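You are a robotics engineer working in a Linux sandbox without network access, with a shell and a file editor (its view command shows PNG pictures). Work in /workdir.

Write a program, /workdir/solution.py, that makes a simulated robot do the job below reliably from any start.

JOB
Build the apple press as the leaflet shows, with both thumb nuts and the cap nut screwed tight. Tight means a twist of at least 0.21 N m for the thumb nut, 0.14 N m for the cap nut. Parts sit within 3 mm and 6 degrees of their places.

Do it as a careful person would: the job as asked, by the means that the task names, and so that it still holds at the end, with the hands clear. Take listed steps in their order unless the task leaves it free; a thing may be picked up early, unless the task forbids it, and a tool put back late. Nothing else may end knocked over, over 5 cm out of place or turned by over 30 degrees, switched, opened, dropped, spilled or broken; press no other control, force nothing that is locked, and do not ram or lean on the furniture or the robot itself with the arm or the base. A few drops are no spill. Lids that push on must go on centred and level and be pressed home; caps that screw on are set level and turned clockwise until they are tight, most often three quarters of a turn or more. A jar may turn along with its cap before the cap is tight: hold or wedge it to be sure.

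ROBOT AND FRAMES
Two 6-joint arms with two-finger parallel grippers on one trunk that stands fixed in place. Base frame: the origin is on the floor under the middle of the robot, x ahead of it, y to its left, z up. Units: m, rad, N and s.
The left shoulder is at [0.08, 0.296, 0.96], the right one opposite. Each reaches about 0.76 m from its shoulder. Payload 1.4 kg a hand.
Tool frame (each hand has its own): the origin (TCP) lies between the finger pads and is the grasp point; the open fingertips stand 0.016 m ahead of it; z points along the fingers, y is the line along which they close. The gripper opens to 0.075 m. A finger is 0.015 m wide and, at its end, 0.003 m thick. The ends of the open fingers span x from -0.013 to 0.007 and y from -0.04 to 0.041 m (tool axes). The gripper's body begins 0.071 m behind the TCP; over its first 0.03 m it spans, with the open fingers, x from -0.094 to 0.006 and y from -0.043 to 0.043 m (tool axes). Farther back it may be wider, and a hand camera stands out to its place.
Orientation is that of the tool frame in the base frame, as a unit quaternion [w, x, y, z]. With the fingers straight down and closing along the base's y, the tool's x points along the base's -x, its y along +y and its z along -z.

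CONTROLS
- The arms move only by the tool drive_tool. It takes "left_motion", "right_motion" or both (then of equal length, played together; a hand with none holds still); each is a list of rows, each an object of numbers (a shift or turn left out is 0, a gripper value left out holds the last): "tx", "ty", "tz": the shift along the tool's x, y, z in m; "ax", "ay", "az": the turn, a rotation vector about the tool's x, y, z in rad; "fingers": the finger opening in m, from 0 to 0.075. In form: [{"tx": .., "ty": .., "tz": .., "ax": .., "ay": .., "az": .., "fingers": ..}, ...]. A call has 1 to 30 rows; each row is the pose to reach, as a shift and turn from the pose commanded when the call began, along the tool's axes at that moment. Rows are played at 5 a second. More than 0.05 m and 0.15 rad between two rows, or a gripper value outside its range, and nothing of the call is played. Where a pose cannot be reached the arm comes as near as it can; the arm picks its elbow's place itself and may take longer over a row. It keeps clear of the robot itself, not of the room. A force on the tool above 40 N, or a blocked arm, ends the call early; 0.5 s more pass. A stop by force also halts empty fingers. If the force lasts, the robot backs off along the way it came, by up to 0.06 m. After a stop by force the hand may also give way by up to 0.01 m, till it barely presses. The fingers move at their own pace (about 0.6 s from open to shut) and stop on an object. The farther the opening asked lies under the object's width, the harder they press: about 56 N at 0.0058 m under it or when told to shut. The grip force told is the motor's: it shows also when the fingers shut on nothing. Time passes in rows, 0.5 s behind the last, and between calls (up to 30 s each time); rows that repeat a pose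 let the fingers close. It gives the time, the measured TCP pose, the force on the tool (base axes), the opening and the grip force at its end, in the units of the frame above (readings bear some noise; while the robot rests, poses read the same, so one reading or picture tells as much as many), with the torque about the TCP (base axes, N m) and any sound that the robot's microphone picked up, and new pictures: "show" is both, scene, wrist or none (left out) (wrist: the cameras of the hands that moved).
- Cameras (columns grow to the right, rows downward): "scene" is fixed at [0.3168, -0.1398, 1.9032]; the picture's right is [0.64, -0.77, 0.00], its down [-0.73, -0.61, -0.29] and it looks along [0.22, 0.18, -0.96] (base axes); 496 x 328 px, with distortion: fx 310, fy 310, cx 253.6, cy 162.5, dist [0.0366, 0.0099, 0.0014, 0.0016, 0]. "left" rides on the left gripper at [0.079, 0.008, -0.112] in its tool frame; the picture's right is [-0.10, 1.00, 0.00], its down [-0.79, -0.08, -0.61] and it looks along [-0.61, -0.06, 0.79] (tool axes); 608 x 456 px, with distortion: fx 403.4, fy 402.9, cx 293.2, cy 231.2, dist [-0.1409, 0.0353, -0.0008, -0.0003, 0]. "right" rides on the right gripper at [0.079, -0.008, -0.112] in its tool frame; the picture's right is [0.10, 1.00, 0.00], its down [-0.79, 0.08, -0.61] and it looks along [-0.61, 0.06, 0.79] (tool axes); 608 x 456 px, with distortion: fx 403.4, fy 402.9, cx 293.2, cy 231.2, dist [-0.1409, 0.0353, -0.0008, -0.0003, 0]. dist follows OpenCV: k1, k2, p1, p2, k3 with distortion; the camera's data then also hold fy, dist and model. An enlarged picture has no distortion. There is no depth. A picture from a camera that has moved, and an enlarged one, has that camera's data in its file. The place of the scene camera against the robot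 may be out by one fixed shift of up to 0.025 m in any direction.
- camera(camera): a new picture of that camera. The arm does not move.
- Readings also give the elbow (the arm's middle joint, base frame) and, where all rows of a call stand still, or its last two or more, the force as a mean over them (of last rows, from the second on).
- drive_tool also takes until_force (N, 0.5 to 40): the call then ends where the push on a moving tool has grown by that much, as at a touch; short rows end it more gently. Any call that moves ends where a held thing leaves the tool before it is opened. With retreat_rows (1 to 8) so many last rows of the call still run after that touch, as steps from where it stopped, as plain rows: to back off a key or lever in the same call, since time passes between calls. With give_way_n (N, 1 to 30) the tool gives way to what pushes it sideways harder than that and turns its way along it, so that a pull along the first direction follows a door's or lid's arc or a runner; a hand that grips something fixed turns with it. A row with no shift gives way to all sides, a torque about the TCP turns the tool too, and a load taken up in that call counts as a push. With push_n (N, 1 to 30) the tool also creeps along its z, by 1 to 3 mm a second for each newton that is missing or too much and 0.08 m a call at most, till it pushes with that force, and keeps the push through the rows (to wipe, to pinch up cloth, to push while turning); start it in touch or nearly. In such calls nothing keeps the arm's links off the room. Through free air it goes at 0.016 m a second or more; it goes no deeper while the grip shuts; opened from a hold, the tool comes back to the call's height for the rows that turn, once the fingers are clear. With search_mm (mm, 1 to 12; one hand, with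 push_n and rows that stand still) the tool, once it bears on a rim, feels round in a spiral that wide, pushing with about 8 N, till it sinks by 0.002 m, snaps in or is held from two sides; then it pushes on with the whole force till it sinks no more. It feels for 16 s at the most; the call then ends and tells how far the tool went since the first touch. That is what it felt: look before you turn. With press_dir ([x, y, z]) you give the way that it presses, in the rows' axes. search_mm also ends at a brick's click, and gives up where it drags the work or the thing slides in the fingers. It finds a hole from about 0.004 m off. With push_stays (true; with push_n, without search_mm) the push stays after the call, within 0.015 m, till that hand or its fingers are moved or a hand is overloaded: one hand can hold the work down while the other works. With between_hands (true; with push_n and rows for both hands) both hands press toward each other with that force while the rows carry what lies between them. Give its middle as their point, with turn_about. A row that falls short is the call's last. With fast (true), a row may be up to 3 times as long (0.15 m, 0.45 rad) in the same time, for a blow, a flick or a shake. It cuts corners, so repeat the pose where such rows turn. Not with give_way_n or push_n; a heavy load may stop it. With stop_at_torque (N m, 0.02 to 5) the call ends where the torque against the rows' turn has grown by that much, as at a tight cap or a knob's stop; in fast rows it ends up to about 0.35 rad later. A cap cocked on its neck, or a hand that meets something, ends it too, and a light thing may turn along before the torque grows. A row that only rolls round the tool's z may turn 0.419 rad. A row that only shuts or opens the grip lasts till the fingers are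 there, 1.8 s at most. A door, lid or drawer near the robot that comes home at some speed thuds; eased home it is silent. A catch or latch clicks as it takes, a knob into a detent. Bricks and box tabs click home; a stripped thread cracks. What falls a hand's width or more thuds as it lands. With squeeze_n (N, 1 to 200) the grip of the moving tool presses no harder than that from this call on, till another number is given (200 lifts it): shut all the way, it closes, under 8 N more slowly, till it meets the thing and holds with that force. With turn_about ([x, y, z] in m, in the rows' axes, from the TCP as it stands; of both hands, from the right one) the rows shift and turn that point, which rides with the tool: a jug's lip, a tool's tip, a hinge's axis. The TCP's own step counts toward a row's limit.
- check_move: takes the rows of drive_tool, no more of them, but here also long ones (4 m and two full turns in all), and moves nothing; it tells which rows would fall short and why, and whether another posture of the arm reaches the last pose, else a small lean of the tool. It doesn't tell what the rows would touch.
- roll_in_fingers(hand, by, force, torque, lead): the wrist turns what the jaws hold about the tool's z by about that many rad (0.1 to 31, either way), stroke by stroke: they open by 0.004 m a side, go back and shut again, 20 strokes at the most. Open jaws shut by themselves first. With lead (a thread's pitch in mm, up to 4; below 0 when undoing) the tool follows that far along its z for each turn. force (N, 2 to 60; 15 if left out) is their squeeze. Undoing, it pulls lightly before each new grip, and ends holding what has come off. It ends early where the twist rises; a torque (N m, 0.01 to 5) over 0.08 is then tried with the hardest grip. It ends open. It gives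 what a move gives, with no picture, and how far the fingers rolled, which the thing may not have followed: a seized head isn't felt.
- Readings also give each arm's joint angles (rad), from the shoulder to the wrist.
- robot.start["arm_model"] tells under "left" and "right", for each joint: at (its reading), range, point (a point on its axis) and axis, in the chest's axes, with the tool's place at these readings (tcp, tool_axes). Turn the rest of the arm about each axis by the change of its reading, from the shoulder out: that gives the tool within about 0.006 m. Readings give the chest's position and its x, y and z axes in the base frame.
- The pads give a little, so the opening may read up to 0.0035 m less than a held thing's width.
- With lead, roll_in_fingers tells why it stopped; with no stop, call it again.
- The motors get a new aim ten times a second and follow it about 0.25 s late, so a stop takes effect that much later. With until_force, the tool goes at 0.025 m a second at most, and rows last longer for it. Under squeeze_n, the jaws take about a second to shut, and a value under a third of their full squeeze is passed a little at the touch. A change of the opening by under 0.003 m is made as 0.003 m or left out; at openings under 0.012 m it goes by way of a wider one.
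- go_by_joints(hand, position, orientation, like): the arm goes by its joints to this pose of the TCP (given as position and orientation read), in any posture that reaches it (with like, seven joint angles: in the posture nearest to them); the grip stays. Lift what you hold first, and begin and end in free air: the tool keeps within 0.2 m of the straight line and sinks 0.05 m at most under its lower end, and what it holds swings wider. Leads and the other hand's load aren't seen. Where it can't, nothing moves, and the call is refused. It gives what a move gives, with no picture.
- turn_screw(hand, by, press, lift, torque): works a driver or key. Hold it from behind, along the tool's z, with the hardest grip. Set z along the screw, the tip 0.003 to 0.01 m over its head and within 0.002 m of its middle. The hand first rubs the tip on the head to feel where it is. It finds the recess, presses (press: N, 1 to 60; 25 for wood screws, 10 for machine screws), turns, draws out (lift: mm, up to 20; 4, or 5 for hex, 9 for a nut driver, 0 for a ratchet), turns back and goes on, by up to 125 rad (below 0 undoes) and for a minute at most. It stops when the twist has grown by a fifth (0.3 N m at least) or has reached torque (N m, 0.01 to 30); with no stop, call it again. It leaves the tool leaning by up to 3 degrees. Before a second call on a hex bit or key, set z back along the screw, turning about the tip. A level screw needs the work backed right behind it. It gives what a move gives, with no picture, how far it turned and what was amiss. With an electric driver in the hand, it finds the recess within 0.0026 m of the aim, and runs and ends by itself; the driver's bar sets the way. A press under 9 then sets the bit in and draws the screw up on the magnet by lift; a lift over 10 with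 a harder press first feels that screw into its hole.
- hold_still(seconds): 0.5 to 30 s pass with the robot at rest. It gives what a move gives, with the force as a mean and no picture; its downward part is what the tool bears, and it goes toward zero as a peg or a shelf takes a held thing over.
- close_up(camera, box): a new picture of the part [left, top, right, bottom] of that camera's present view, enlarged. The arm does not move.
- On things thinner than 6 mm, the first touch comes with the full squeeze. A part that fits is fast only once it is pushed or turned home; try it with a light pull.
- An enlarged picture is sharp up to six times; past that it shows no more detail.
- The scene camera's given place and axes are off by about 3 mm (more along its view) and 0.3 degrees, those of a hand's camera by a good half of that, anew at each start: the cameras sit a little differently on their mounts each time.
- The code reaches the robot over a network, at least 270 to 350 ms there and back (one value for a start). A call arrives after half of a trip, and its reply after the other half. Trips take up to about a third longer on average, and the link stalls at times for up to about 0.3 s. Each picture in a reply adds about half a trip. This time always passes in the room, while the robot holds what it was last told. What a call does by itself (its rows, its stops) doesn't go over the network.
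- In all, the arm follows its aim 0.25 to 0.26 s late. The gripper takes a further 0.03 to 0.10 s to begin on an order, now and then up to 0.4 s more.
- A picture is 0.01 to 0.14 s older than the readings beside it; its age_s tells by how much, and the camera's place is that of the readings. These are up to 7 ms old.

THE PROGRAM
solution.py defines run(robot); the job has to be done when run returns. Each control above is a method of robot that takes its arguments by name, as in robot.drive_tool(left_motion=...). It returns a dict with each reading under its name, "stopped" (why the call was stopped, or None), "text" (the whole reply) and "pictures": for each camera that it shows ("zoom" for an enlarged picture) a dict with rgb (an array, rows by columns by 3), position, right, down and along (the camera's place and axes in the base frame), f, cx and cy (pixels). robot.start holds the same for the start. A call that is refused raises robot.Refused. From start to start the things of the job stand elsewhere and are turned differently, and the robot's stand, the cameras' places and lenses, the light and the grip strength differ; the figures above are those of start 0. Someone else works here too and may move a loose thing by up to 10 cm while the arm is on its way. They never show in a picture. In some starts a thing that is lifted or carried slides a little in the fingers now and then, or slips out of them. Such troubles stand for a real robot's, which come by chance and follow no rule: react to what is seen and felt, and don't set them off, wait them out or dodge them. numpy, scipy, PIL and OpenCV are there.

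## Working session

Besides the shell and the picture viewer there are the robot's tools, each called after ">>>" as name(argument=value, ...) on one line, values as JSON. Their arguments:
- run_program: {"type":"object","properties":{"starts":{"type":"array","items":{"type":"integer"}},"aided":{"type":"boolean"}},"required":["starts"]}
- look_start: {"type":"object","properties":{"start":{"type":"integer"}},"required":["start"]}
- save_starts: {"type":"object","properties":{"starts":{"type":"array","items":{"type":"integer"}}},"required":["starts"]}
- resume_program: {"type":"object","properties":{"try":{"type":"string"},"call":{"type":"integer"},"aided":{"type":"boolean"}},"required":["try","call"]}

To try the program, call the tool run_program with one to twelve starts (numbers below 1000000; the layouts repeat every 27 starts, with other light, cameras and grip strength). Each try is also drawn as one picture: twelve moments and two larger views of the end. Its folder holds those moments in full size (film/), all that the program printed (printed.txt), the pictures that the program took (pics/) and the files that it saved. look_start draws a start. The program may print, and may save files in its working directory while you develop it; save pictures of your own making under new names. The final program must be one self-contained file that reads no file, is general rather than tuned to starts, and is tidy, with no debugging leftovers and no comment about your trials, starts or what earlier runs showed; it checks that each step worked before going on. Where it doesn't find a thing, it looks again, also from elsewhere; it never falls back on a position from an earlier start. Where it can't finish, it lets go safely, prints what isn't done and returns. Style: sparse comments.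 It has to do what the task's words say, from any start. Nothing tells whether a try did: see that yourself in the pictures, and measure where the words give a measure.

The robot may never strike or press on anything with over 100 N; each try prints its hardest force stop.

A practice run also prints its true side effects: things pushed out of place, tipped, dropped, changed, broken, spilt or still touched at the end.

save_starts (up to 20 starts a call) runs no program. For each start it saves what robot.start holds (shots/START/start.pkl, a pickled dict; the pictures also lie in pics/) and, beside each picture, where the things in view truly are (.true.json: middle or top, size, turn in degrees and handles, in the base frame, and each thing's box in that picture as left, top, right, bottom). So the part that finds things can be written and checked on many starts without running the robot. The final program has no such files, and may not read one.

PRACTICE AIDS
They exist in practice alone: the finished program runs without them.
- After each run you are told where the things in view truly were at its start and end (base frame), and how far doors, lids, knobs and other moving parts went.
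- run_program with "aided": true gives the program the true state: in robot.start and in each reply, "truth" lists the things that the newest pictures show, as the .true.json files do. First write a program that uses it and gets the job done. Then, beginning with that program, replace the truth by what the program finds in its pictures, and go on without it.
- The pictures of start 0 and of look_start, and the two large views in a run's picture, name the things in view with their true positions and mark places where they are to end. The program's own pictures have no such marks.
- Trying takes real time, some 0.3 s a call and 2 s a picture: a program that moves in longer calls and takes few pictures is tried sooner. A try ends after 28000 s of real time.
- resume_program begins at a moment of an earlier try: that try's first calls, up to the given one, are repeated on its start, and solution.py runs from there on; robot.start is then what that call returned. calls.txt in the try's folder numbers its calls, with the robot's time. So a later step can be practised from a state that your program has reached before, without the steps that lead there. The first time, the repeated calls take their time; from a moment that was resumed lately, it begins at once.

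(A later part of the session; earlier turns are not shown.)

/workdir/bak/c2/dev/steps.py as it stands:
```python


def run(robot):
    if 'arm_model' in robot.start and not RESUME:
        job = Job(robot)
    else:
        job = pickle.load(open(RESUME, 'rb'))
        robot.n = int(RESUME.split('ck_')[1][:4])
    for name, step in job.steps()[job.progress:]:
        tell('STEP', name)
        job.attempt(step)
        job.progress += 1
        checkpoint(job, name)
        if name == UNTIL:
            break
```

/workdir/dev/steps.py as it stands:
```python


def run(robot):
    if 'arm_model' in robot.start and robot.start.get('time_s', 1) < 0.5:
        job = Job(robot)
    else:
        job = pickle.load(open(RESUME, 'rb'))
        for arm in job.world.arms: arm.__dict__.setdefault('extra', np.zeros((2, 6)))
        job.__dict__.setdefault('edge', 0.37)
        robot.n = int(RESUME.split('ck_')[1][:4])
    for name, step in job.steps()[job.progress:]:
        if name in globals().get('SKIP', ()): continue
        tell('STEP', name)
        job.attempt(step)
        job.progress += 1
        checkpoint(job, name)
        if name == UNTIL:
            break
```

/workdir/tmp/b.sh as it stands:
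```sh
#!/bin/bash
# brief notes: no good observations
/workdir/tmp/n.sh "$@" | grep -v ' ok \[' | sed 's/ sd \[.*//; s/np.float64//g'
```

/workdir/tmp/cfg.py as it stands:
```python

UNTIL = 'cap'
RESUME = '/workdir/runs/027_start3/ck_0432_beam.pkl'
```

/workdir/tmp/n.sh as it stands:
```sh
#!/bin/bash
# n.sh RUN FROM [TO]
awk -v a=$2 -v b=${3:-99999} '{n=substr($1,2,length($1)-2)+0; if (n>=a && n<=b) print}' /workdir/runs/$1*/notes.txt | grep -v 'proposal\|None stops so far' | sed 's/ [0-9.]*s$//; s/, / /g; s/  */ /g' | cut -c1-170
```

```bash
cd /workdir; tmp/b.sh 033_start3 432 | cut -c1-200
```

```text
[432] 0s STEP wheel
[432] 0s plan wheel cost 1.1 pitch 40 width 32.0 [0. 0. 0.013]
[437] 807s reach miss [0.7 1.6 1. ] [-0.4 -0.3 -0.0]
[438] 808s closed 30.7 of 32.0 56.0
[441] 820s stand by -0.58 [(0.2) (0.2) -inf -inf]
[444] 825s see right f620 beam: n=320 q=0.66 s=9.6 BAD [-1.6 1.5 1.1 0.4 0.2 -0.0]
[444] 825s see right f620 beam: n=321 q=0.66 s=8.2 BAD [-2.9 2.5 0.1 0.1 -0.0 0.2]
[444] 825s error [6.2 1.2 40.7 -0.2 0.6 -1.0]
[448] 830s see left f1426 beam: n=405 q=0.71 s=7.0 BAD [-0.4 1.8 0.3 -0.1 -0.0 -1.0]
[448] 830s error [-3.6 1.0 37.7 -1.5 -0.9 0.7]
[448] 830s trim [-2.9 -0.2 -0.0 -0.2 -0.0 0.7] at 14.5
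[449] 833s nudge [ 0. 0. -8.1 0. 10.9 -11.5] [ 0. -0.9 -15.8 -4. 6.8 -14.3]
[449] 833s trim [0.8 -2.5 -0.0 0.0 -0.9 0.3] at 21.6
[450] 835s nudge [ 0. 0. 12.2 0. 3.3 0. ] [ 0. 0. 15.5 2.4 3. 0.5]
[450] 835s trim [-0.8 1.0 -0.0 0.4 -0.8 0.4] at 15.5
[451] 837s nudge [ 0. 0. -6.1 0. 0. -1.4] [ 0. 0. -9. 0.3 0. -3.7]
[451] 837s trim [0.3 -0.4 -0.0 0.4 -1.0 0.3] at 18.9
[453] 837s error [-0.9 1.2 41.9 -1.4 -2.0 0.3]
[453] 837s trim [-0.1 -0.4 -0.0 0.4 -0.9 0.2] at 18.7
[454] 840s swung to 15.2 0.5 [-0.2 -0.6 9.6 1.7 -0.2 0.2]
[458] 843s error [1.3 0.5 22.9 -1.1 -0.6 0.2]
[458] 843s trim [1.6 -0.2 -0.0 -0.2 -0.0 0.2] at 9.9
[459] 847s nudge [ 0. 5.3 5. 0. -7.5 -3.1] [ 0. 1.7 7.8 0. -4.9 -2.7]
[459] 847s trim [0.1 0.8 -0.0 -0.1 0.2 -0.1] at 6.1
[460] 848s nudge [ 0. 0. -2.4 0. 0. 7.9] [ 0. 0.4 -0.3 0.1 0. 3. ]
[460] 848s trim [-0.0 0.6 -0.0 -0.2 0.3 0.0] at 6.0
[461] 850s swung to 5.0 0.5 [0.3 -0.1 3.3 0.6 0.8 0.0]
[462] 853s lowered to 0.0 4 [0.6 1.8 0.9 0.0 -0.4 0.2] [8.0 5.5 6.4]
[467] 858s error [-0.3 0.5 1.9 -0.2 -0.0 4.3]
[467] 858s STEP cap
[467] 858s screw cap nut cost 8.0 pitch 40 65.08345044146604 5.083450441466046
[470] 869s reach miss [0.8 1.6 1.9] [0.0 -0.0 0.2]
[471] 871s reach miss [-0. 1.1 -0.9] [0.1 -0.2 0.2]
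[472] 872s closed 25.5 of 26.2 57.5
[474] 879s stand by 1.18 [(1.41) (1.18) -inf -inf]
[477] 882s error [-0.9 1.9 25.4 0.0 0.5 0.0]
[481] 888s see right f820 stand: n=17 q=0.42 s=1.7 BAD [0.6 -1.7 -1.0 -0.2 -0.1 0.0]
[481] 888s see right f820 wheel: n=402 q=0.49 s=0.9 BAD [0.1 -0.1 -0.2 0.0 -0.0 -0.0]
[481] 888s see right f820 stand: n=14 q=0.44 s=1.5 BAD [4.1 -0.9 0.2 0.1 -0.0 0.5]
[481] 888s error [-3.9 0.1 20.8 -0.2 -0.7 0.0]
[481] 888s trim [-2.9 -0.4 -0.0 0.3 0.5 -0.0] at 11.8
[482] 891s nudge [ 0. 0. -12.7 0. 11.2 15.7] [ 0. 0. -7.5 -1.7 9.9 14.2]
[482] 891s trim [-0.6 0.0 -0.0 0.2 0.0 0.9] at 15.0
[484] 891s see right f805 wheel: n=767 q=0.46 s=1.5 BAD [0.1 -0.0 -0.2 0.0 -0.0 0.0]
[484] 891s error [-0.4 0.9 25.4 -0.5 -1.9 0.3]
[484] 891s trim [1.0 0.2 -0.0 0.1 -0.2 0.3] at 16.4
[485] 894s nudge [ 0. 0. 6.9 0. 0. 11.8] [ 0. 0. 11.4 1.8 0. 11.2]
[485] 894s trim [-1.2 0.5 -0.0 -0.2 -0.0 0.8] at 12.2
[486] 896s nudge [ 0. 0. -6.8 0. 0. 0. ] [ 0. -2.3 6.8 -6.5 0. 0. ]
[486] 896s trim [-0.9 0.4 -0.0 -0.3 -0.2 0.8] at 11.8
[487] 898s nudge [ 0. 0. -7. 0. -3.4 -12.9] [ 0. 0.1 -11.4 3.8 0. -12. ]
[487] 898s trim [0.1 0.6 -0.0 0.1 -0.1 0.2] at 15.3
[488] 900s swung to 3.0 1 [0.3 0.4 9.1 0.1 -0.3 0.2]
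[489] 903s twist 60 None [0.04 0.05 0.1]
[490] 905s swung to 18.0 0.0 [-1.4 -0.1 9.8 -0.2 0.0 -59.3]
[494] 909s see right f1042 wheel: n=366 q=0.46 s=1.6 BAD [0.3 -0.2 -0.4 0.0 -0.1 0.0]
[494] 909s see right f1042 stand: n=48 q=0.40 s=3.2 BAD [0.2 -7.9 -0.2 -0.0 -0.0 3.1]
[494] 909s see right f1042 wheel: n=372 q=0.43 s=0.9 BAD [-0.3 0.1 0.2 0.0 0.0 -0.0]
[494] 909s error [0.0 -0.0 9.0 -0.0 0.1 0.0]
[494] 909s truth [('press beam' [0.513 0.012 0.943] -89.0 0 [0.89 0.997]) ('hand wheel' [0.512 0.012 0.982] 0.0 0 [0.975 0.989])]
[495] 914s spin 9.0 [ 2.1 -1.6 -2.2] real 12
[496] 918s spin 8.8 [ 3.9 -1.5 -0.1] real 12
[497] 923s spin 8.6 [ 1.2 -1.7 -2.1] real 12
[498] 927s spin 8.4 [ 3.4 -1.3 -1.3] real 11
[499] 931s spin 8.2 [ 3. -1.2 -0.9] real 10
[500] 935s spin 8.0 [ 2.7 -0.6 0.1] real 13
[501] 939s spin 7.8 [ 3.4 -1.9 -1.9] real 11
[502] 943s spin 7.6 [ 3.5 -2.2 -1.8] real 10
[503] 947s spin 7.4 [ 3.7 -1.8 0.4] real 11
[504] 952s spin 7.2 [ 3.6 -2.2 -2.9] real 13
[505] 956s spin 7.0 [ 3.1 -1.2 0.1] real 11
[506] 960s spin 6.7 [ 3.3 -1.6 -2.3] real 10
[507] 964s spin 6.5 [ 3.2 -1.4 -1. ] real 11
[508] 968s spin 6.3 [ 2.7 -1.7 -1.6] real 11
[509] 972s spin 6.1 [ 4.2 -0.9 -0.2] real 12
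[510] 976s spin 5.9 [ 3.5 -1.7 -2.1] real 11
[511] 980s spin 5.7 [ 4.3 -1.1 -2. ] real 13
[512] 985s spin 5.5 [ 2.2 -0.2 0.7] real 14
[513] 989s spin 5.3 [ 4.6 -1.3 -0.7] real 12
[514] 993s spin 5.1 [ 4.8 -1.2 -1.4] real 12
[515] 997s spin 4.9 [ 4.7 -1. -0.4] real 17
[516] 1001s spin 4.7 [ 3.4 -2. -1.9] real 15
[517] 1006s spin 4.5 [ 3.5 -1.3 0.4] real 15
[518] 1010s spin 4.2 [ 3.4 0.1 -1.3] real 13
[520] 1010s see right f1094 wheel: n=349 q=0.41 s=1.3 BAD [0.2 -0.1 -0.3 -0.0 -0.0 0.0]
[520] 1010s see right f1094 wheel: n=350 q=0.44 s=2.2 BAD [-0.4 0.1 -0.3 -0.0 -0.1 -0.0]
[520] 1010s error [0.2 0.1 4.4 0.1 -0.0 -0.0]
[520] 1010s truth [('press beam' [0.513 0.013 0.943] -89.0 0 [0.89 0.997]) ('hand wheel' [0.513 0.013 0.982] 1.0 0 [0.975 0.989])]
[521] 1016s spin 4.4 [ 2.6 0.2 -1.5] real 16
[522] 1020s spin 4.2 [ 2.9 0.5 -1.8] real 17
[523] 1024s spin 4.0 [ 3.9 0.2 -2.4] real 15
[524] 1028s spin 3.8 [ 3. -0.3 -2.1] real 16
[525] 1032s spin 3.6 [5.5 1.1 0.6] real 15
[526] 1036s spin 3.4 [ 3.7 0. -1.6] real 17
[527] 1040s spin 3.1 [ 3.9 -0.2 -1.4] real 17
[528] 1044s spin 2.9 [ 4.4 0.1 -0.6] real 17
[529] 1049s spin 2.7 [ 3.1 0.2 -0.2] real 17
[530] 1053s spin 2.5 [ 3.6 0.1 -0.4] real 16
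[531] 1057s spin 2.3 [ 2.8 0.4 -1.8] real 18
[532] 1061s spin 2.1 [ 4.2 0.3 -2.2] real 18
[533] 1065s spin 1.9 [ 3.4 0.1 -1.8] real 17
[534] 1069s spin 1.7 [3.8 0.8 0. ] real 18
[535] 1074s spin 1.5 [4.9 0.8 0.1] real 18
[536] 1078s spin 1.3 [ 3. 0.5 -1.9] real 18
[538] 1078s see left f1750 wheel: n=674 q=0.48 s=1.7 BAD [0.0 -0.1 0.0 0.1 -0.0 -0.0]
[538] 1078s see left f1750 wheel: n=668 q=0.48 s=1.9 BAD [0.0 -0.2 -0.0 0.1 -0.0 -0.1]
[538] 1078s see right f1096 beam: n=201 q=0.46 s=2.4 BAD [-1.6 1.2 -0.3 0.0 -0.0 0.3]
[538] 1078s see right f1096 wheel: n=321 q=0.45 s=4.0 BAD [1.0 -1.9 -0.6 0.1 0.0 0.6]
[538] 1078s see right f1096 beam: n=195 q=0.43 s=1.8 BAD [-1.6 2.0 -0.3 -0.0 -0.0 0.9]
[538] 1078s see right f1096 wheel: n=304 q=0.47 s=0.9 BAD [-0.6 -0.8 -0.0 0.0 -0.1 0.5]
[538] 1078s see right f1096 cap nut: n=353 q=0.43 s=1.5 BAD [0.1 2.1 -0.3 -0.1 -0.1 -1.1]
[538] 1078s error [-0.0 -0.1 6.0 -0.1 0.6 -0.0]
[538] 1078s truth [('press beam' [0.513 0.012 0.943] -90.0 0 [0.89 0.997]) ('hand wheel' [0.514 0.012 0.982] 3.0 0 [0.975 0.989])]
[539] 1084s spin 6.0 [4.3 2.9 0.3] real 17
[540] 1089s spin 5.8 [3.1 2. 0.8] real 17
[541] 1093s spin 5.6 [ 3. 0.7 -1. ] real 18
[542] 1097s spin 5.4 [4.4 2.4 2.2] real 17
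[543] 1101s spin 5.2 [ 2.2 1.6 -2. ] real 18
[544] 1105s spin 4.9 [3.8 1.9 0.7] real 17
[545] 1109s spin 4.7 [ 4.3 1.6 -0.7] real 17
[546] 1114s spin 4.5 [3.2 3.1 0.2] real 18
[547] 1118s spin 4.3 [ 3.8 2.6 -0.1] real 16
[548] 1122s spin 4.1 [ 2.2 1.6 -2.6] real 15
[549] 1126s spin 3.9 [3.5 2.2 0.9] real 17
[550] 1130s spin 3.7 [ 4.6 1.9 -0.5] real 16
[551] 1134s spin 3.5 [ 3.7 1.1 -0.5] real 17
[552] 1138s spin 3.3 [ 4.5 2.3 -0.4] real 18
[553] 1142s spin 3.1 [4.6 2.3 1. ] real 18
[554] 1146s spin 2.9 [ 5.1 2.8 -0.5] real 13
[555] 1151s spin 2.7 [4.6 2.1 1.5] real 13
[556] 1155s spin 2.4 [ 4.1 1.9 -0.9] real 16
[557] 1159s spin 2.2 [6. 2.9 3.6] real 16
[558] 1163s spin 2.0 [ 5.3 2.4 -0.4] real 18
[559] 1167s spin 1.8 [ 4.2 2.3 -0.4] real 17
[560] 1171s spin 1.6 [6.1 3.4 2.4] real 18
[561] 1175s spin 1.4 [ 4.7 2.6 -1.1] real 18
[563] 1175s see left f1751 wheel: n=679 q=0.34 s=0.7 BAD [0.2 0.1 0.1 -0.0 0.0 -0.0]
[563] 1175s see right f1074 wheel: n=347 q=0.41 s=0.7 BAD [0.1 -0.1 -0.2 0.0 -0.0 0.0]
[563] 1175s see right f1074 wheel: n=351 q=0.40 s=1.3 BAD [1.0 -0.5 -0.5 0.1 0.0 0.1]
[563] 1175s error [-0.2 0.3 1.9 -0.1 0.1 -0.0]
[563] 1175s truth [('press beam' [0.513 0.011 0.943] -89.0 0 [0.89 0.997]) ('hand wheel' [0.513 0.011 0.982] 0.0 0 [0.975 0.989])]
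[564] 1182s spin 1.9 [ 5.5 -0.8 -0.4] real 17
[565] 1186s spin 1.7 [ 6.4 -0.5 0.4] real 17
[566] 1190s spin 1.5 [ 5.3 -1. -0.9] real 16
[567] 1194s spin 1.3 [ 4.4 -0.5 0.4] real 17
[569] 1194s see right f1093 beam: n=210 q=0.25 s=0.5 BAD [-0.0 -0.0 0.1 0.0 0.0 0.0]
[569] 1194s see right f1093 wheel: n=312 q=0.38 s=2.3 BAD [-0.4 0.1 -0.4 0.1 -0.1 -0.0]
[569] 1194s see right f1093 beam: n=195 q=0.37 s=1.8 BAD [-0.9 2.7 -0.2 0.0 -0.0 1.3]
[569] 1194s see right f1093 wheel: n=312 q=0.45 s=0.9 BAD [0.1 -1.5 -0.1 0.1 -0.0 0.8]
[569] 1194s see left f1750 cap nut: n=35 q=0.49 s=1.6 BAD [-0.7 -0.5 2.1 0.0 0.6 0.0]
[569] 1194s error [0.1 0.1 2.2 -0.0 0.0 0.0]
[569] 1194s truth [('press beam' [0.513 0.012 0.943] -90.0 0 [0.89 0.997]) ('hand wheel' [0.514 0.012 0.982] 0.0 0 [0.975 0.989])]
[570] 1200s spin 2.2 [ 3.7 2.1 -1.1] real 18
[571] 1204s spin 2.0 [4.2 2.6 0.5] real 18
[572] 1209s spin 1.8 [ 4.3 2.7 -0.7] real 18
[573] 1213s spin 1.6 [ 4.9 2.9 -1.3] real 18
[574] 1217s spin 1.4 [ 5.3 2.8 -0.6] real 15
[576] 1217s see right f1072 beam: n=207 q=0.35 s=2.1 BAD [-0.4 0.6 -0.1 0.1 -0.0 0.1]
[576] 1217s see right f1072 wheel: n=340 q=0.42 s=0.9 BAD [-0.1 0.2 -0.1 0.0 -0.0 -0.1]
[576] 1217s see right f1072 beam: n=208 q=0.35 s=1.5 BAD [0.4 1.6 0.1 0.0 0.0 0.8]
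[576] 1217s see right f1072 wheel: n=342 q=0.37 s=2.4 BAD [3.4 -1.2 -0.9 0.1 0.2 0.1]
[576] 1217s error [0.0 0.1 2.2 0.0 -0.2 0.0]
[576] 1217s truth [('press beam' [0.513 0.012 0.943] -90.0 0 [0.89 0.997]) ('hand wheel' [0.513 0.011 0.982] -5.0 0 [0.975 0.989])]
[577] 1223s spin 2.2 [ 5.6 -0.2 -3. ] real 12
[578] 1227s spin 1.9 [ 6.8 0.5 -0.7] real 12
[579] 1231s spin 1.7 [ 6. -0. -1.3] real 18
[580] 1235s spin 1.5 [ 6.7 -0. 0.2] real 16
[581] 1239s spin 1.3 [ 7.2 0.3 -0.4] real 15
[583] 1239s see right f1077 beam: n=219 q=0.28 s=0.5 BAD [-0.0 0.1 0.0 0.0 0.0 0.0]
[583] 1239s see right f1077 wheel: n=334 q=0.38 s=0.5 BAD [-0.2 0.0 -0.0 -0.0 -0.0 0.0]
[583] 1239s see right f1077 beam: n=219 q=0.32 s=1.3 BAD [-1.1 2.1 -0.3 -0.0 -0.0 1.1]
[583] 1239s see right f1077 wheel: n=355 q=0.38 s=3.3 BAD [4.8 -2.0 -1.5 0.2 0.2 0.2]
[583] 1239s see right f1077 cap nut: n=359 q=0.39 s=1.4 BAD [-0.5 0.5 1.1 -0.2 -0.1 -0.3]
[583] 1239s error [-0.1 -0.1 5.9 -0.3 0.9 0.0]
[583] 1239s truth [('press beam' [0.513 0.012 0.943] -90.0 0 [0.89 0.997]) ('hand wheel' [0.513 0.012 0.982] -6.0 0 [0.975 0.989])]
```

```bash
cd /workdir; ls; wc -l src/*; cat go.sh build.sh; ls runs | tail -5; mkdir -p bak/c3; cp -r src dev bak/c3/
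```

```text
bak
build.sh
dev
go.sh
pics
runs
shots
solution.py
src
start0
tmp
  112 src/a_math.py
  154 src/b_shapes.py
  147 src/c_parts.py
  167 src/d_vision.py
  121 src/e_world.py
  426 src/f_arm.py
   97 src/g_see.py
  139 src/h_find.py
  210 src/i_plan.py
  241 src/j_handle.py
  109 src/j_screw.py
  187 src/k_job.py
 2110 total
#!/bin/bash
# go.sh UNTIL [RUN STEPNAME]: development build that stops after a step, optionally resuming after one
cd /workdir
if [ -n "$2" ]; then CK=$(ls /workdir/runs/$2*/ck_*_$3.pkl | head -1); echo $CK; else CK=""; fi
echo -e "\nUNTIL = '$1'\nRESUME = '$CK'" > tmp/cfg.py
./build.sh tmp/cfg.py dev/steps.py $4
#!/bin/bash
# build.sh [extra files]: development build; build.sh final: the program alone
cd /workdir
if [ "$1" = final ]; then cat src/*.py | grep -v '# dev$' > solution.py; else (echo "__name__='sol'"; cat src/*.py "$@" dev/wrap.py) > solution.py; fi
python -c "import ast;ast.parse(open('/workdir/solution.py').read())"
031_start7
031_start8
031_start9
032_start3
033_start3
```

```bash
cd /workdir; cat src/a_math.py src/b_shapes.py src/c_parts.py 2>/dev/null
```

```text
"""Builds the apple press.

Every part is measured by fitting an edge model to the pictures. One Kalman filter
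holds the poses of the parts together with the calibration of the arms and cameras.
"""
from itertools import product

import cv2
import numpy as np
from scipy.linalg import block_diag
from scipy.spatial import ConvexHull
from scipy.spatial.distance import cdist

MM = 0.001
DEG = np.pi / 180
TABLE = 0.74
UP = np.array([0.0, 0.0, 1.0])
DOWN = np.diag([-1.0, 1.0, -1.0])


class Setback(Exception):
    """A step did not work out and may be tried again."""


# ---------------------------------------------------------------- geometry

def turn(v):
    return cv2.Rodrigues(np.array(v, float))[0]


def unturn(R):
    return cv2.Rodrigues(np.ascontiguousarray(R))[0].ravel()


def pose(R=np.eye(3), p=(0, 0, 0)):
    T = np.eye(4)
    T[:3, :3], T[:3, 3] = R, p
    return T


def flat(x=0.0, y=0.0, z=0.0, yaw=0.0):
    return pose(turn([0, 0, yaw]), (x, y, z))


def leaning(p, heading, pitch):
    """A tool pose whose fingers lean from straight down toward the heading."""
    return pose(turn([0, 0, heading]) @ turn([0, -pitch, 0]) @ DOWN, p)


def moved(T, by):
    return pose(T[:3, :3], T[:3, 3] + by)


def inv(T):
    return pose(T[:3, :3].T, -T[:3, :3].T @ T[:3, 3])


def exp(x):
    return pose(turn(x[3:]), x[:3])


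def log(T):
    return np.r_[T[:3, 3], unturn(T[:3, :3])]


def between(A, B, t):
    R = turn(t * unturn(B[:3, :3] @ A[:3, :3].T)) @ A[:3, :3]
    return pose(R, A[:3, 3] + t * (B[:3, 3] - A[:3, 3]))


def adjoint(T):
    R, A = T[:3, :3], np.zeros((6, 6))
    A[:3, :3] = A[3:, 3:] = R
    A[:3, 3:] = np.cross(T[:3, 3], R.T).T
    return A


def apply(T, P):
    return P @ T[:3, :3].T + T[:3, 3]


def norm(v):
    return np.linalg.norm(v, axis=-1)


def yaw_of(T):
    return np.arctan2(T[1, 0], T[0, 0])


def tilt_of(T):
    return np.arccos(np.clip(T[2, 2], -1, 1))


def wrap(a, period=2 * np.pi):
    return (a + period / 2) % period - period / 2


def from_quaternion(q):
    w, v = q[0], np.array(q[1:], float)
    return turn(2 * np.arctan2(norm(v), w) * v / max(norm(v), 1e-12))


def to_quaternion(R):
    v = unturn(R)
    return [float(c) for c in np.r_[np.cos(norm(v) / 2), v * np.sinc(norm(v) / (2 * np.pi)) / 2]]


def spread(xy, z, tilt, yaw):
    """Covariance of a pose from its deviations in mm and degrees."""
    return np.diag(np.r_[np.broadcast_to(xy, 2) * MM, z * MM, np.broadcast_to(tilt, 2) * DEG, yaw * DEG] ** 2)


# ---------------------------------------------------------------- shapes

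def ngon(r, n=12, x=0.0, y=0.0, phase=0.0):
    a = phase + np.arange(n) * 2 * np.pi / n
    return np.c_[x + r * np.cos(a), y + r * np.sin(a)]


def octagon(half):
    return ngon(half / np.cos(np.pi / 8), 8, phase=np.pi / 8)


def rect(hx, hy, x=0.0, y=0.0):
    return np.array([[x + hx, y + hy], [x - hx, y + hy], [x - hx, y - hy], [x + hx, y - hy]], float)


def level(outline, z):
    return np.c_[outline, np.full(len(outline), z)]


def turned(outline, a):
    return outline @ turn([0, 0, a])[:2, :2].T


class Shape:
    """The edges and convex solids of a thing, given in mm and kept in m."""

    def __init__(self):
        self.lines, self.circles, self.cones, self.tori, self.hulls = [], [], [], [], []

    def edge(self, a, b):
        self.lines.append(np.array([a, b], float) * MM)

    def loop(self, outline, z):
        P = level(outline, z)
        for a, b in zip(P, np.roll(P, -1, 0)):
            self.edge(a, b)

    def circle(self, r, z, x=0.0, y=0.0):
        self.circles.append(np.array([x, y, z, r]) * MM)

    def solid(self, *corners):
        self.hulls.append(np.vstack(corners) * MM)

    def prism(self, outline, z0, z1, top=None, ends=(0, 1), ribs=True):
        top = outline if top is None else top
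        self.solid(level(outline, z0), level(top, z1))
        for end in ends:
            self.loop((outline, top)[end], (z0, z1)[end])
        if ribs:
            for a, b in zip(level(outline, z0), level(top, z1)):
                self.edge(a, b)

    def cylinder(self, r, z0, z1, x=0.0, y=0.0, ends=(0, 1), solid=True):
        self.cones.append(np.array([x, y, z0, z1, r]) * MM)
        if solid:
            self.solid(level(ngon(r, 16, x, y), z0), level(ngon(r, 16, x, y), z1))
        for end in ends:
            self.circle(r, (z0, z1)[end], x, y)

    def tube(self, outer, inner, z0, z1, skip=()):
        for k in range(len(outer)):
            if k not in skip:
                piece = np.array([outer[k - 1], outer[k], inner[k], inner[k - 1]])
                self.solid(level(piece, z0), level(piece, z1))

    def done(self):
        self.lines = np.array(self.lines).reshape(-1, 2, 3)
        self.circles = np.array(self.circles).reshape(-1, 4)
        hulls = [ConvexHull(H) for H in self.hulls]
        faces = [np.unique(np.round(H.equations, 7), axis=0) for H in hulls]
        self.faces = np.array([np.resize(F, (max(map(len, faces)), 4)) for F in faces])
        self.low = np.array([H.min(0) for H in self.hulls])
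        self.high = np.array([H.max(0) for H in self.hulls])
        self.corners = np.vstack(self.hulls)
        self.centre = (self.low.min(0) + self.high.max(0)) / 2
        self.radius = norm(self.corners - self.centre).max()
        self._triangles = np.vstack([H.points[H.simplices] for H in hulls])
        self._skins = {}
        return self

    def skin(self, step):
        """Points spread over the surface."""
        if step not in self._skins:
            points = []
            for a, b, c in self._triangles:
                n = int(max(norm(b - a), norm(c - a), norm(c - b)) / (0.7 * step)) + 1
                i, j = np.triu_indices(n + 1)
                points.append(a + np.outer(i, b - a) / n + np.outer(j - i, c - a) / n)
            P = np.vstack([self.corners] + points)
            keep = np.unique(np.round(P / step).astype(int) @ [1, 1 << 10, 1 << 20], return_index=True)[1]
            self._skins[step] = np.vstack([np.unique(self.corners, axis=0), P[keep[keep >= len(self.corners)]]])
        return self._skins[step]

    def outline(self, eye, step):
        """Points and directions along every edge and silhouette."""
        lines = [self.lines]
        for x, y, z0, z1, r in self.cones:
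            d = np.hypot(eye[0] - x, eye[1] - y)
            if d > r:
                for side in (-1, 1):
                    a = np.arctan2(eye[1] - y, eye[0] - x) + side * np.arccos(r / d)
                    lines.append([[[x + r * np.cos(a), y + r * np.sin(a), z] for z in (z0, z1)]])
        lines = np.vstack(lines)
        along = lines[:, 1] - lines[:, 0]
        i, t = self._divide(norm(along), step)
        P, D = [lines[i, 0] + t[:, None] * along[i]], [along[i] / norm(along[i])[:, None]]
        i, t = self._divide(2 * np.pi * self.circles[:, 3], step)
        out = np.c_[np.cos(2 * np.pi * t), np.sin(2 * np.pi * t), 0 * t]
        P.append(self.circles[i, :3] + self.circles[i, 3:] * out)
        D.append(np.cross(UP, out))
        for R, r, z in self.tori:
            out = level(ngon(1, int(2 * np.pi * R / step) + 1), 0)
            core = R * out + z * UP
            across, height = ((eye - core) * out).sum(1), eye[2] - z
            for side in (-1, 1):
                b = np.arctan2(height, across) + side * np.arccos(np.minimum(r / np.hypot(height, across), 1))
                P.append(core + r * (np.cos(b)[:, None] * out + np.sin(b)[:, None] * UP))
                D.append(np.cross(UP, out))
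        return np.vstack(P), np.vstack(D)

    @staticmethod
    def _divide(lengths, step):
        n = (lengths / step + 0.7).astype(int)
        i = np.repeat(np.arange(len(n)), n)
        return i, (np.arange(len(i)) - (np.cumsum(n) - n)[i] + 0.5) / n[i]

    def hides(self, P, eye, grow=-0.3 * MM):
        """Which of the points lie behind this shape, seen from the eye."""
        V = eye - P
        C = (self.low + self.high) / 2 - eye
        nearest = np.clip(-(V @ C.T) / (V * V).sum(1)[:, None], 0, 1)
        gap = (C * C).sum(1) + 2 * nearest * (V @ C.T) + nearest ** 2 * (V * V).sum(1)[:, None]
        i, k = np.nonzero(gap < (norm(self.high - self.low) / 2 + abs(grow)) ** 2)
        F = self.faces[k]
        a = np.einsum('nfc,nc->nf', F[..., :3], P[i]) + F[..., 3] - grow
        b = np.einsum('nfc,nc->nf', F[..., :3], V[i])
        b[np.abs(b) < 1e-9] = 1e-9
        enter = np.where(b < 0, -a / b, 0).max(1, initial=0)
        leave = np.where(b > 0, -a / b, 1).min(1, initial=1)
        hidden = np.zeros(len(P), bool)
        hidden[i[enter < leave]] = True
        return hidden

    def distance(self, P, radii, cap):
        """The least distance of the spheres from this shape, up to the cap."""
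        near = norm(np.maximum(np.maximum(self.low.min(0) - P, P - self.high.max(0)), 0)) < cap + radii
        P, radii = P[near], radii[near]
        box = norm(np.maximum(np.maximum(self.low - P[:, None], P[:, None] - self.high), 0))
        i, k = np.nonzero(box < cap + radii[:, None])
        F = self.faces[k]
        d = (np.einsum('nfc,nc->nf', F[..., :3], P[i]) + F[..., 3]).max(1, initial=-1)
        return (np.where(d > 0, np.maximum(d, box[i, k]), d) - radii[i]).min(initial=cap)


def stand_shape(floor=39.8, rim=53.5, under=33.1, R=83.7, boss=45.4, boss_z=57.3, top=42.9, top_z=61.2, post=98.5,
                post_r=7.95, shoulder=185, stud=4.8, tip=212, spout=111.5, ear_x=113.2, ear_z=47.6):
    s = Shape()
    s.cylinder(R, under, rim, solid=False)
    s.solid(level(ngon(R, 16), under), level(ngon(R, 16), floor))
    s.tube(ngon(R, 24), ngon(R - 2.7, 24), floor, rim, skip=(18, 19))
    s.prism(octagon(boss), floor, boss_z)
    s.prism(octagon(boss), boss_z, top_z, octagon(top), ends=(1,), ribs=False)
    for r, n in ((0, 1), (10.5, 6), (21, 12), (31.5, 18)):
        for x, y in ngon(r, n):
            s.circle(1.85, top_z, x, y)
    for side in (-1, 1):
        s.cylinder(post_r, ear_z, shoulder, side * post, ends=(1,))
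        s.cylinder(stud, shoulder, tip - 1.5, side * post, ends=())
        s.circle(stud - 1.2, tip, side * post)
        s.prism(rect((ear_x - R) / 2, 15.5, side * (ear_x + R) / 2), 33.6, ear_z)
    s.prism(rect(13, (spout - R) / 2, 0, -(spout + R) / 2), under, 47, ends=(0,))
    for k in range(4):
        leg = np.array([[80, -8.4, 31], [116, -8.4, 4], [116, 8.4, 4], [80, 8.4, 31]])
        leg = apply(flat(yaw=(k + 0.5) * np.pi / 2), leg)
        for i in range(3):
            s.edge(leg[i], leg[i + 1])
        s.solid(leg, leg - [0, 0, 4])
    return s.done()


def ring_shape(out=67.55, inn=46.75, h=19.8, wall=2.7, pw=18.2):
    s = Shape()
    s.tube(octagon(out), octagon(inn), 0, h)
    for half in (out, inn):
        s.loop(octagon(half), 0)
        s.loop(octagon(half), h)
    for k in range(8):
        s.loop(turned(rect((out - inn) / 2 - wall, pw, (out + inn) / 2), k * np.pi / 4), h)
    return s.done()


def stave_shape(t=6.9, w=17.45, sh=94.5, tt=3.5, ch=106.3, ct=1.3, cw=15.3, h=110, z0=0.0, c=1.0):
    s = Shape()
    s.prism(rect(t, w), z0 + c, sh, ends=(1,))
    s.loop(rect(t - c, w - c), z0)
    s.prism(rect(tt, w), sh, ch, ends=(1,))
    s.prism(rect(tt, w), ch, h, rect(ct, cw), ends=(1,), ribs=False)
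    return s.done()


def hoop_shape(out=64.15, inn=61.35, h=25.7):
    s = Shape()
    s.tube(octagon(out), octagon(inn), 0, h)
    for half in (out, inn):
        s.loop(octagon(half), 0)
        s.loop(octagon(half), h)
    return s.done()


def plate_shape(R=47.4, h=12.4, stem=13.15, cr=12.65, top=67.2):
    s = Shape()
    s.cylinder(R, 0, h)
    s.cylinder(stem, h, top - 1, ends=())
    s.circle(cr, top)
    return s.done()


def beam_shape(L=115.1, w=15, h=16.9, hole=98.5, hr=5.8, hub=20.1, hub0=-0.7, hub1=19.3, sr=7.9, s0=-36, s1=48,
               sq=5, sq1=61, st=4, top=71.2):
    s = Shape()
    s.prism(rect(L, w), 0, h)
    for side in (-1, 1):
        s.circle(hr, h, side * hole)
    s.cylinder(hub, hub0, hub1)
    s.cylinder(sr, s0, s1, ends=())
    s.prism(rect(sq, sq), s1, sq1, ends=(1,))
    s.cylinder(st, sq1, top - 1, ends=())
    s.circle(st - 1.2, top)
    return s.done()


def wheel_shape(R=49.3, r=5.6, z=6.6, hub=16, h=13.6, sq=5.5, sw=4.1):
    s = Shape()
    s.tori.append((R * MM, r * MM, z * MM))
    s.tube(ngon(R + 0.75 * r, 16), ngon(R - 0.65 * r, 16), z - 0.65 * r, z + 0.65 * r)
    s.cylinder(hub, 0, h - 0.5)
    s.loop(rect(sq, sq), h)
    for k in range(4):
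        spoke = turned(rect((R - r - hub) / 2 - 1, sw, (R - r + hub) / 2), k * np.pi / 2)
        s.edge(*level(spoke[:2], z))
        s.edge(*level(spoke[2:], z))
        s.solid(level(spoke, z - 1), level(spoke, z + 0.2))
    return s.done()


def nut_shape(neck=10.8, R=14.75, z0=5.5, z1=16, top=14.1, h=17, hole=5.3):
    s = Shape()
    s.cylinder(neck, 0, z0, ends=(0,))
    s.cylinder(R, z0, z1, ends=(0,))
    s.circle(top, h)
    s.circle(hole, h)
    return s.done()


def cap_shape(neck=10.1, R=13.1, z0=5.1, z1=16.5, r2=12.6, z2=17.1, r3=10.1, z3=20):
    s = Shape()
    s.cylinder(neck, 0, z0, ends=(0,))
    s.cylinder(R, z0, z1, ends=(0,))
    s.circle(r2, z2)
    s.circle(r3, z3)
    s.solid(level(ngon(11), z1), level(ngon(r3 - 0.5), z3 - 0.3), level(ngon(4), 22.5))
    return s.done()


def rack_shape(L=99.5, w=63, h=10, ox=13.3, oy=23.6, ix=8.8, iy=19.3, top=26.3):
    s = Shape()
    s.prism(rect(L, w), 0, h)
    for x, y in SLOTS / MM:
        s.prism(rect(ox, oy, x, y), h, top, ends=(1,), ribs=False)
        s.loop(rect(ix, iy, x, y), top)
    return s.done()


def rest_shape(L=79.5, w=27, h=12, x=66.2, cx=7.8, cy=23.3, top=57.5):
    s = Shape()
    s.prism(rect(L, w), 0, h)
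    for side in (-1, 1):
        s.prism(rect(cx, cy, side * x), h, top)
    return s.done()


def hand_shape(opening):
    s = Shape()
    for side in (-1, 1):
        def finger(*P):
            return (np.array(P, float) + [0, opening / 2, 0]) * [1, side, 1]
        tip, heel, tip_back = (7.4, -0.8, 11.4), (-4.4, -0.8, 11.4), (7.4, 2.1, 11.4)
        knee, root, root_back = (8.2, 6.3, -15.4), (8.6, 1.6, -48), (8.6, 19.6, -48)
        for a, b in ((tip, root), (tip_back, knee), (knee, root_back), (heel, (-39.9, 1, -27)), (tip, heel)):
            s.edge(*finger(a, b))
        waist = (knee, (8.2, 1, -15.4), (-29, 0, -15.4), (-29, 4.3, -15.4))
        s.solid(finger(tip, heel, tip_back, (-4.4, 2.1, 11.4), (1.5, 0, 15.5), (-2, 0, 15.5), *waist))
        s.solid(finger(root, root_back, (-60, 1, -48), (-60, 19.6, -48), *waist))
        s.solid(finger(*level(rect(51.5, 10.5, -42.5, 10.5), -48), *level(rect(51.5, 13, -42.5, 13), -66)))
    s.solid(level(rect(51, 45, -43), -58), level(rect(51, 45, -43), -85))
    return s.done()


SLOTS = np.array([[x, y] for y in (-35, 35) for x in (-75, -25, 25, 75)]) * MM
```

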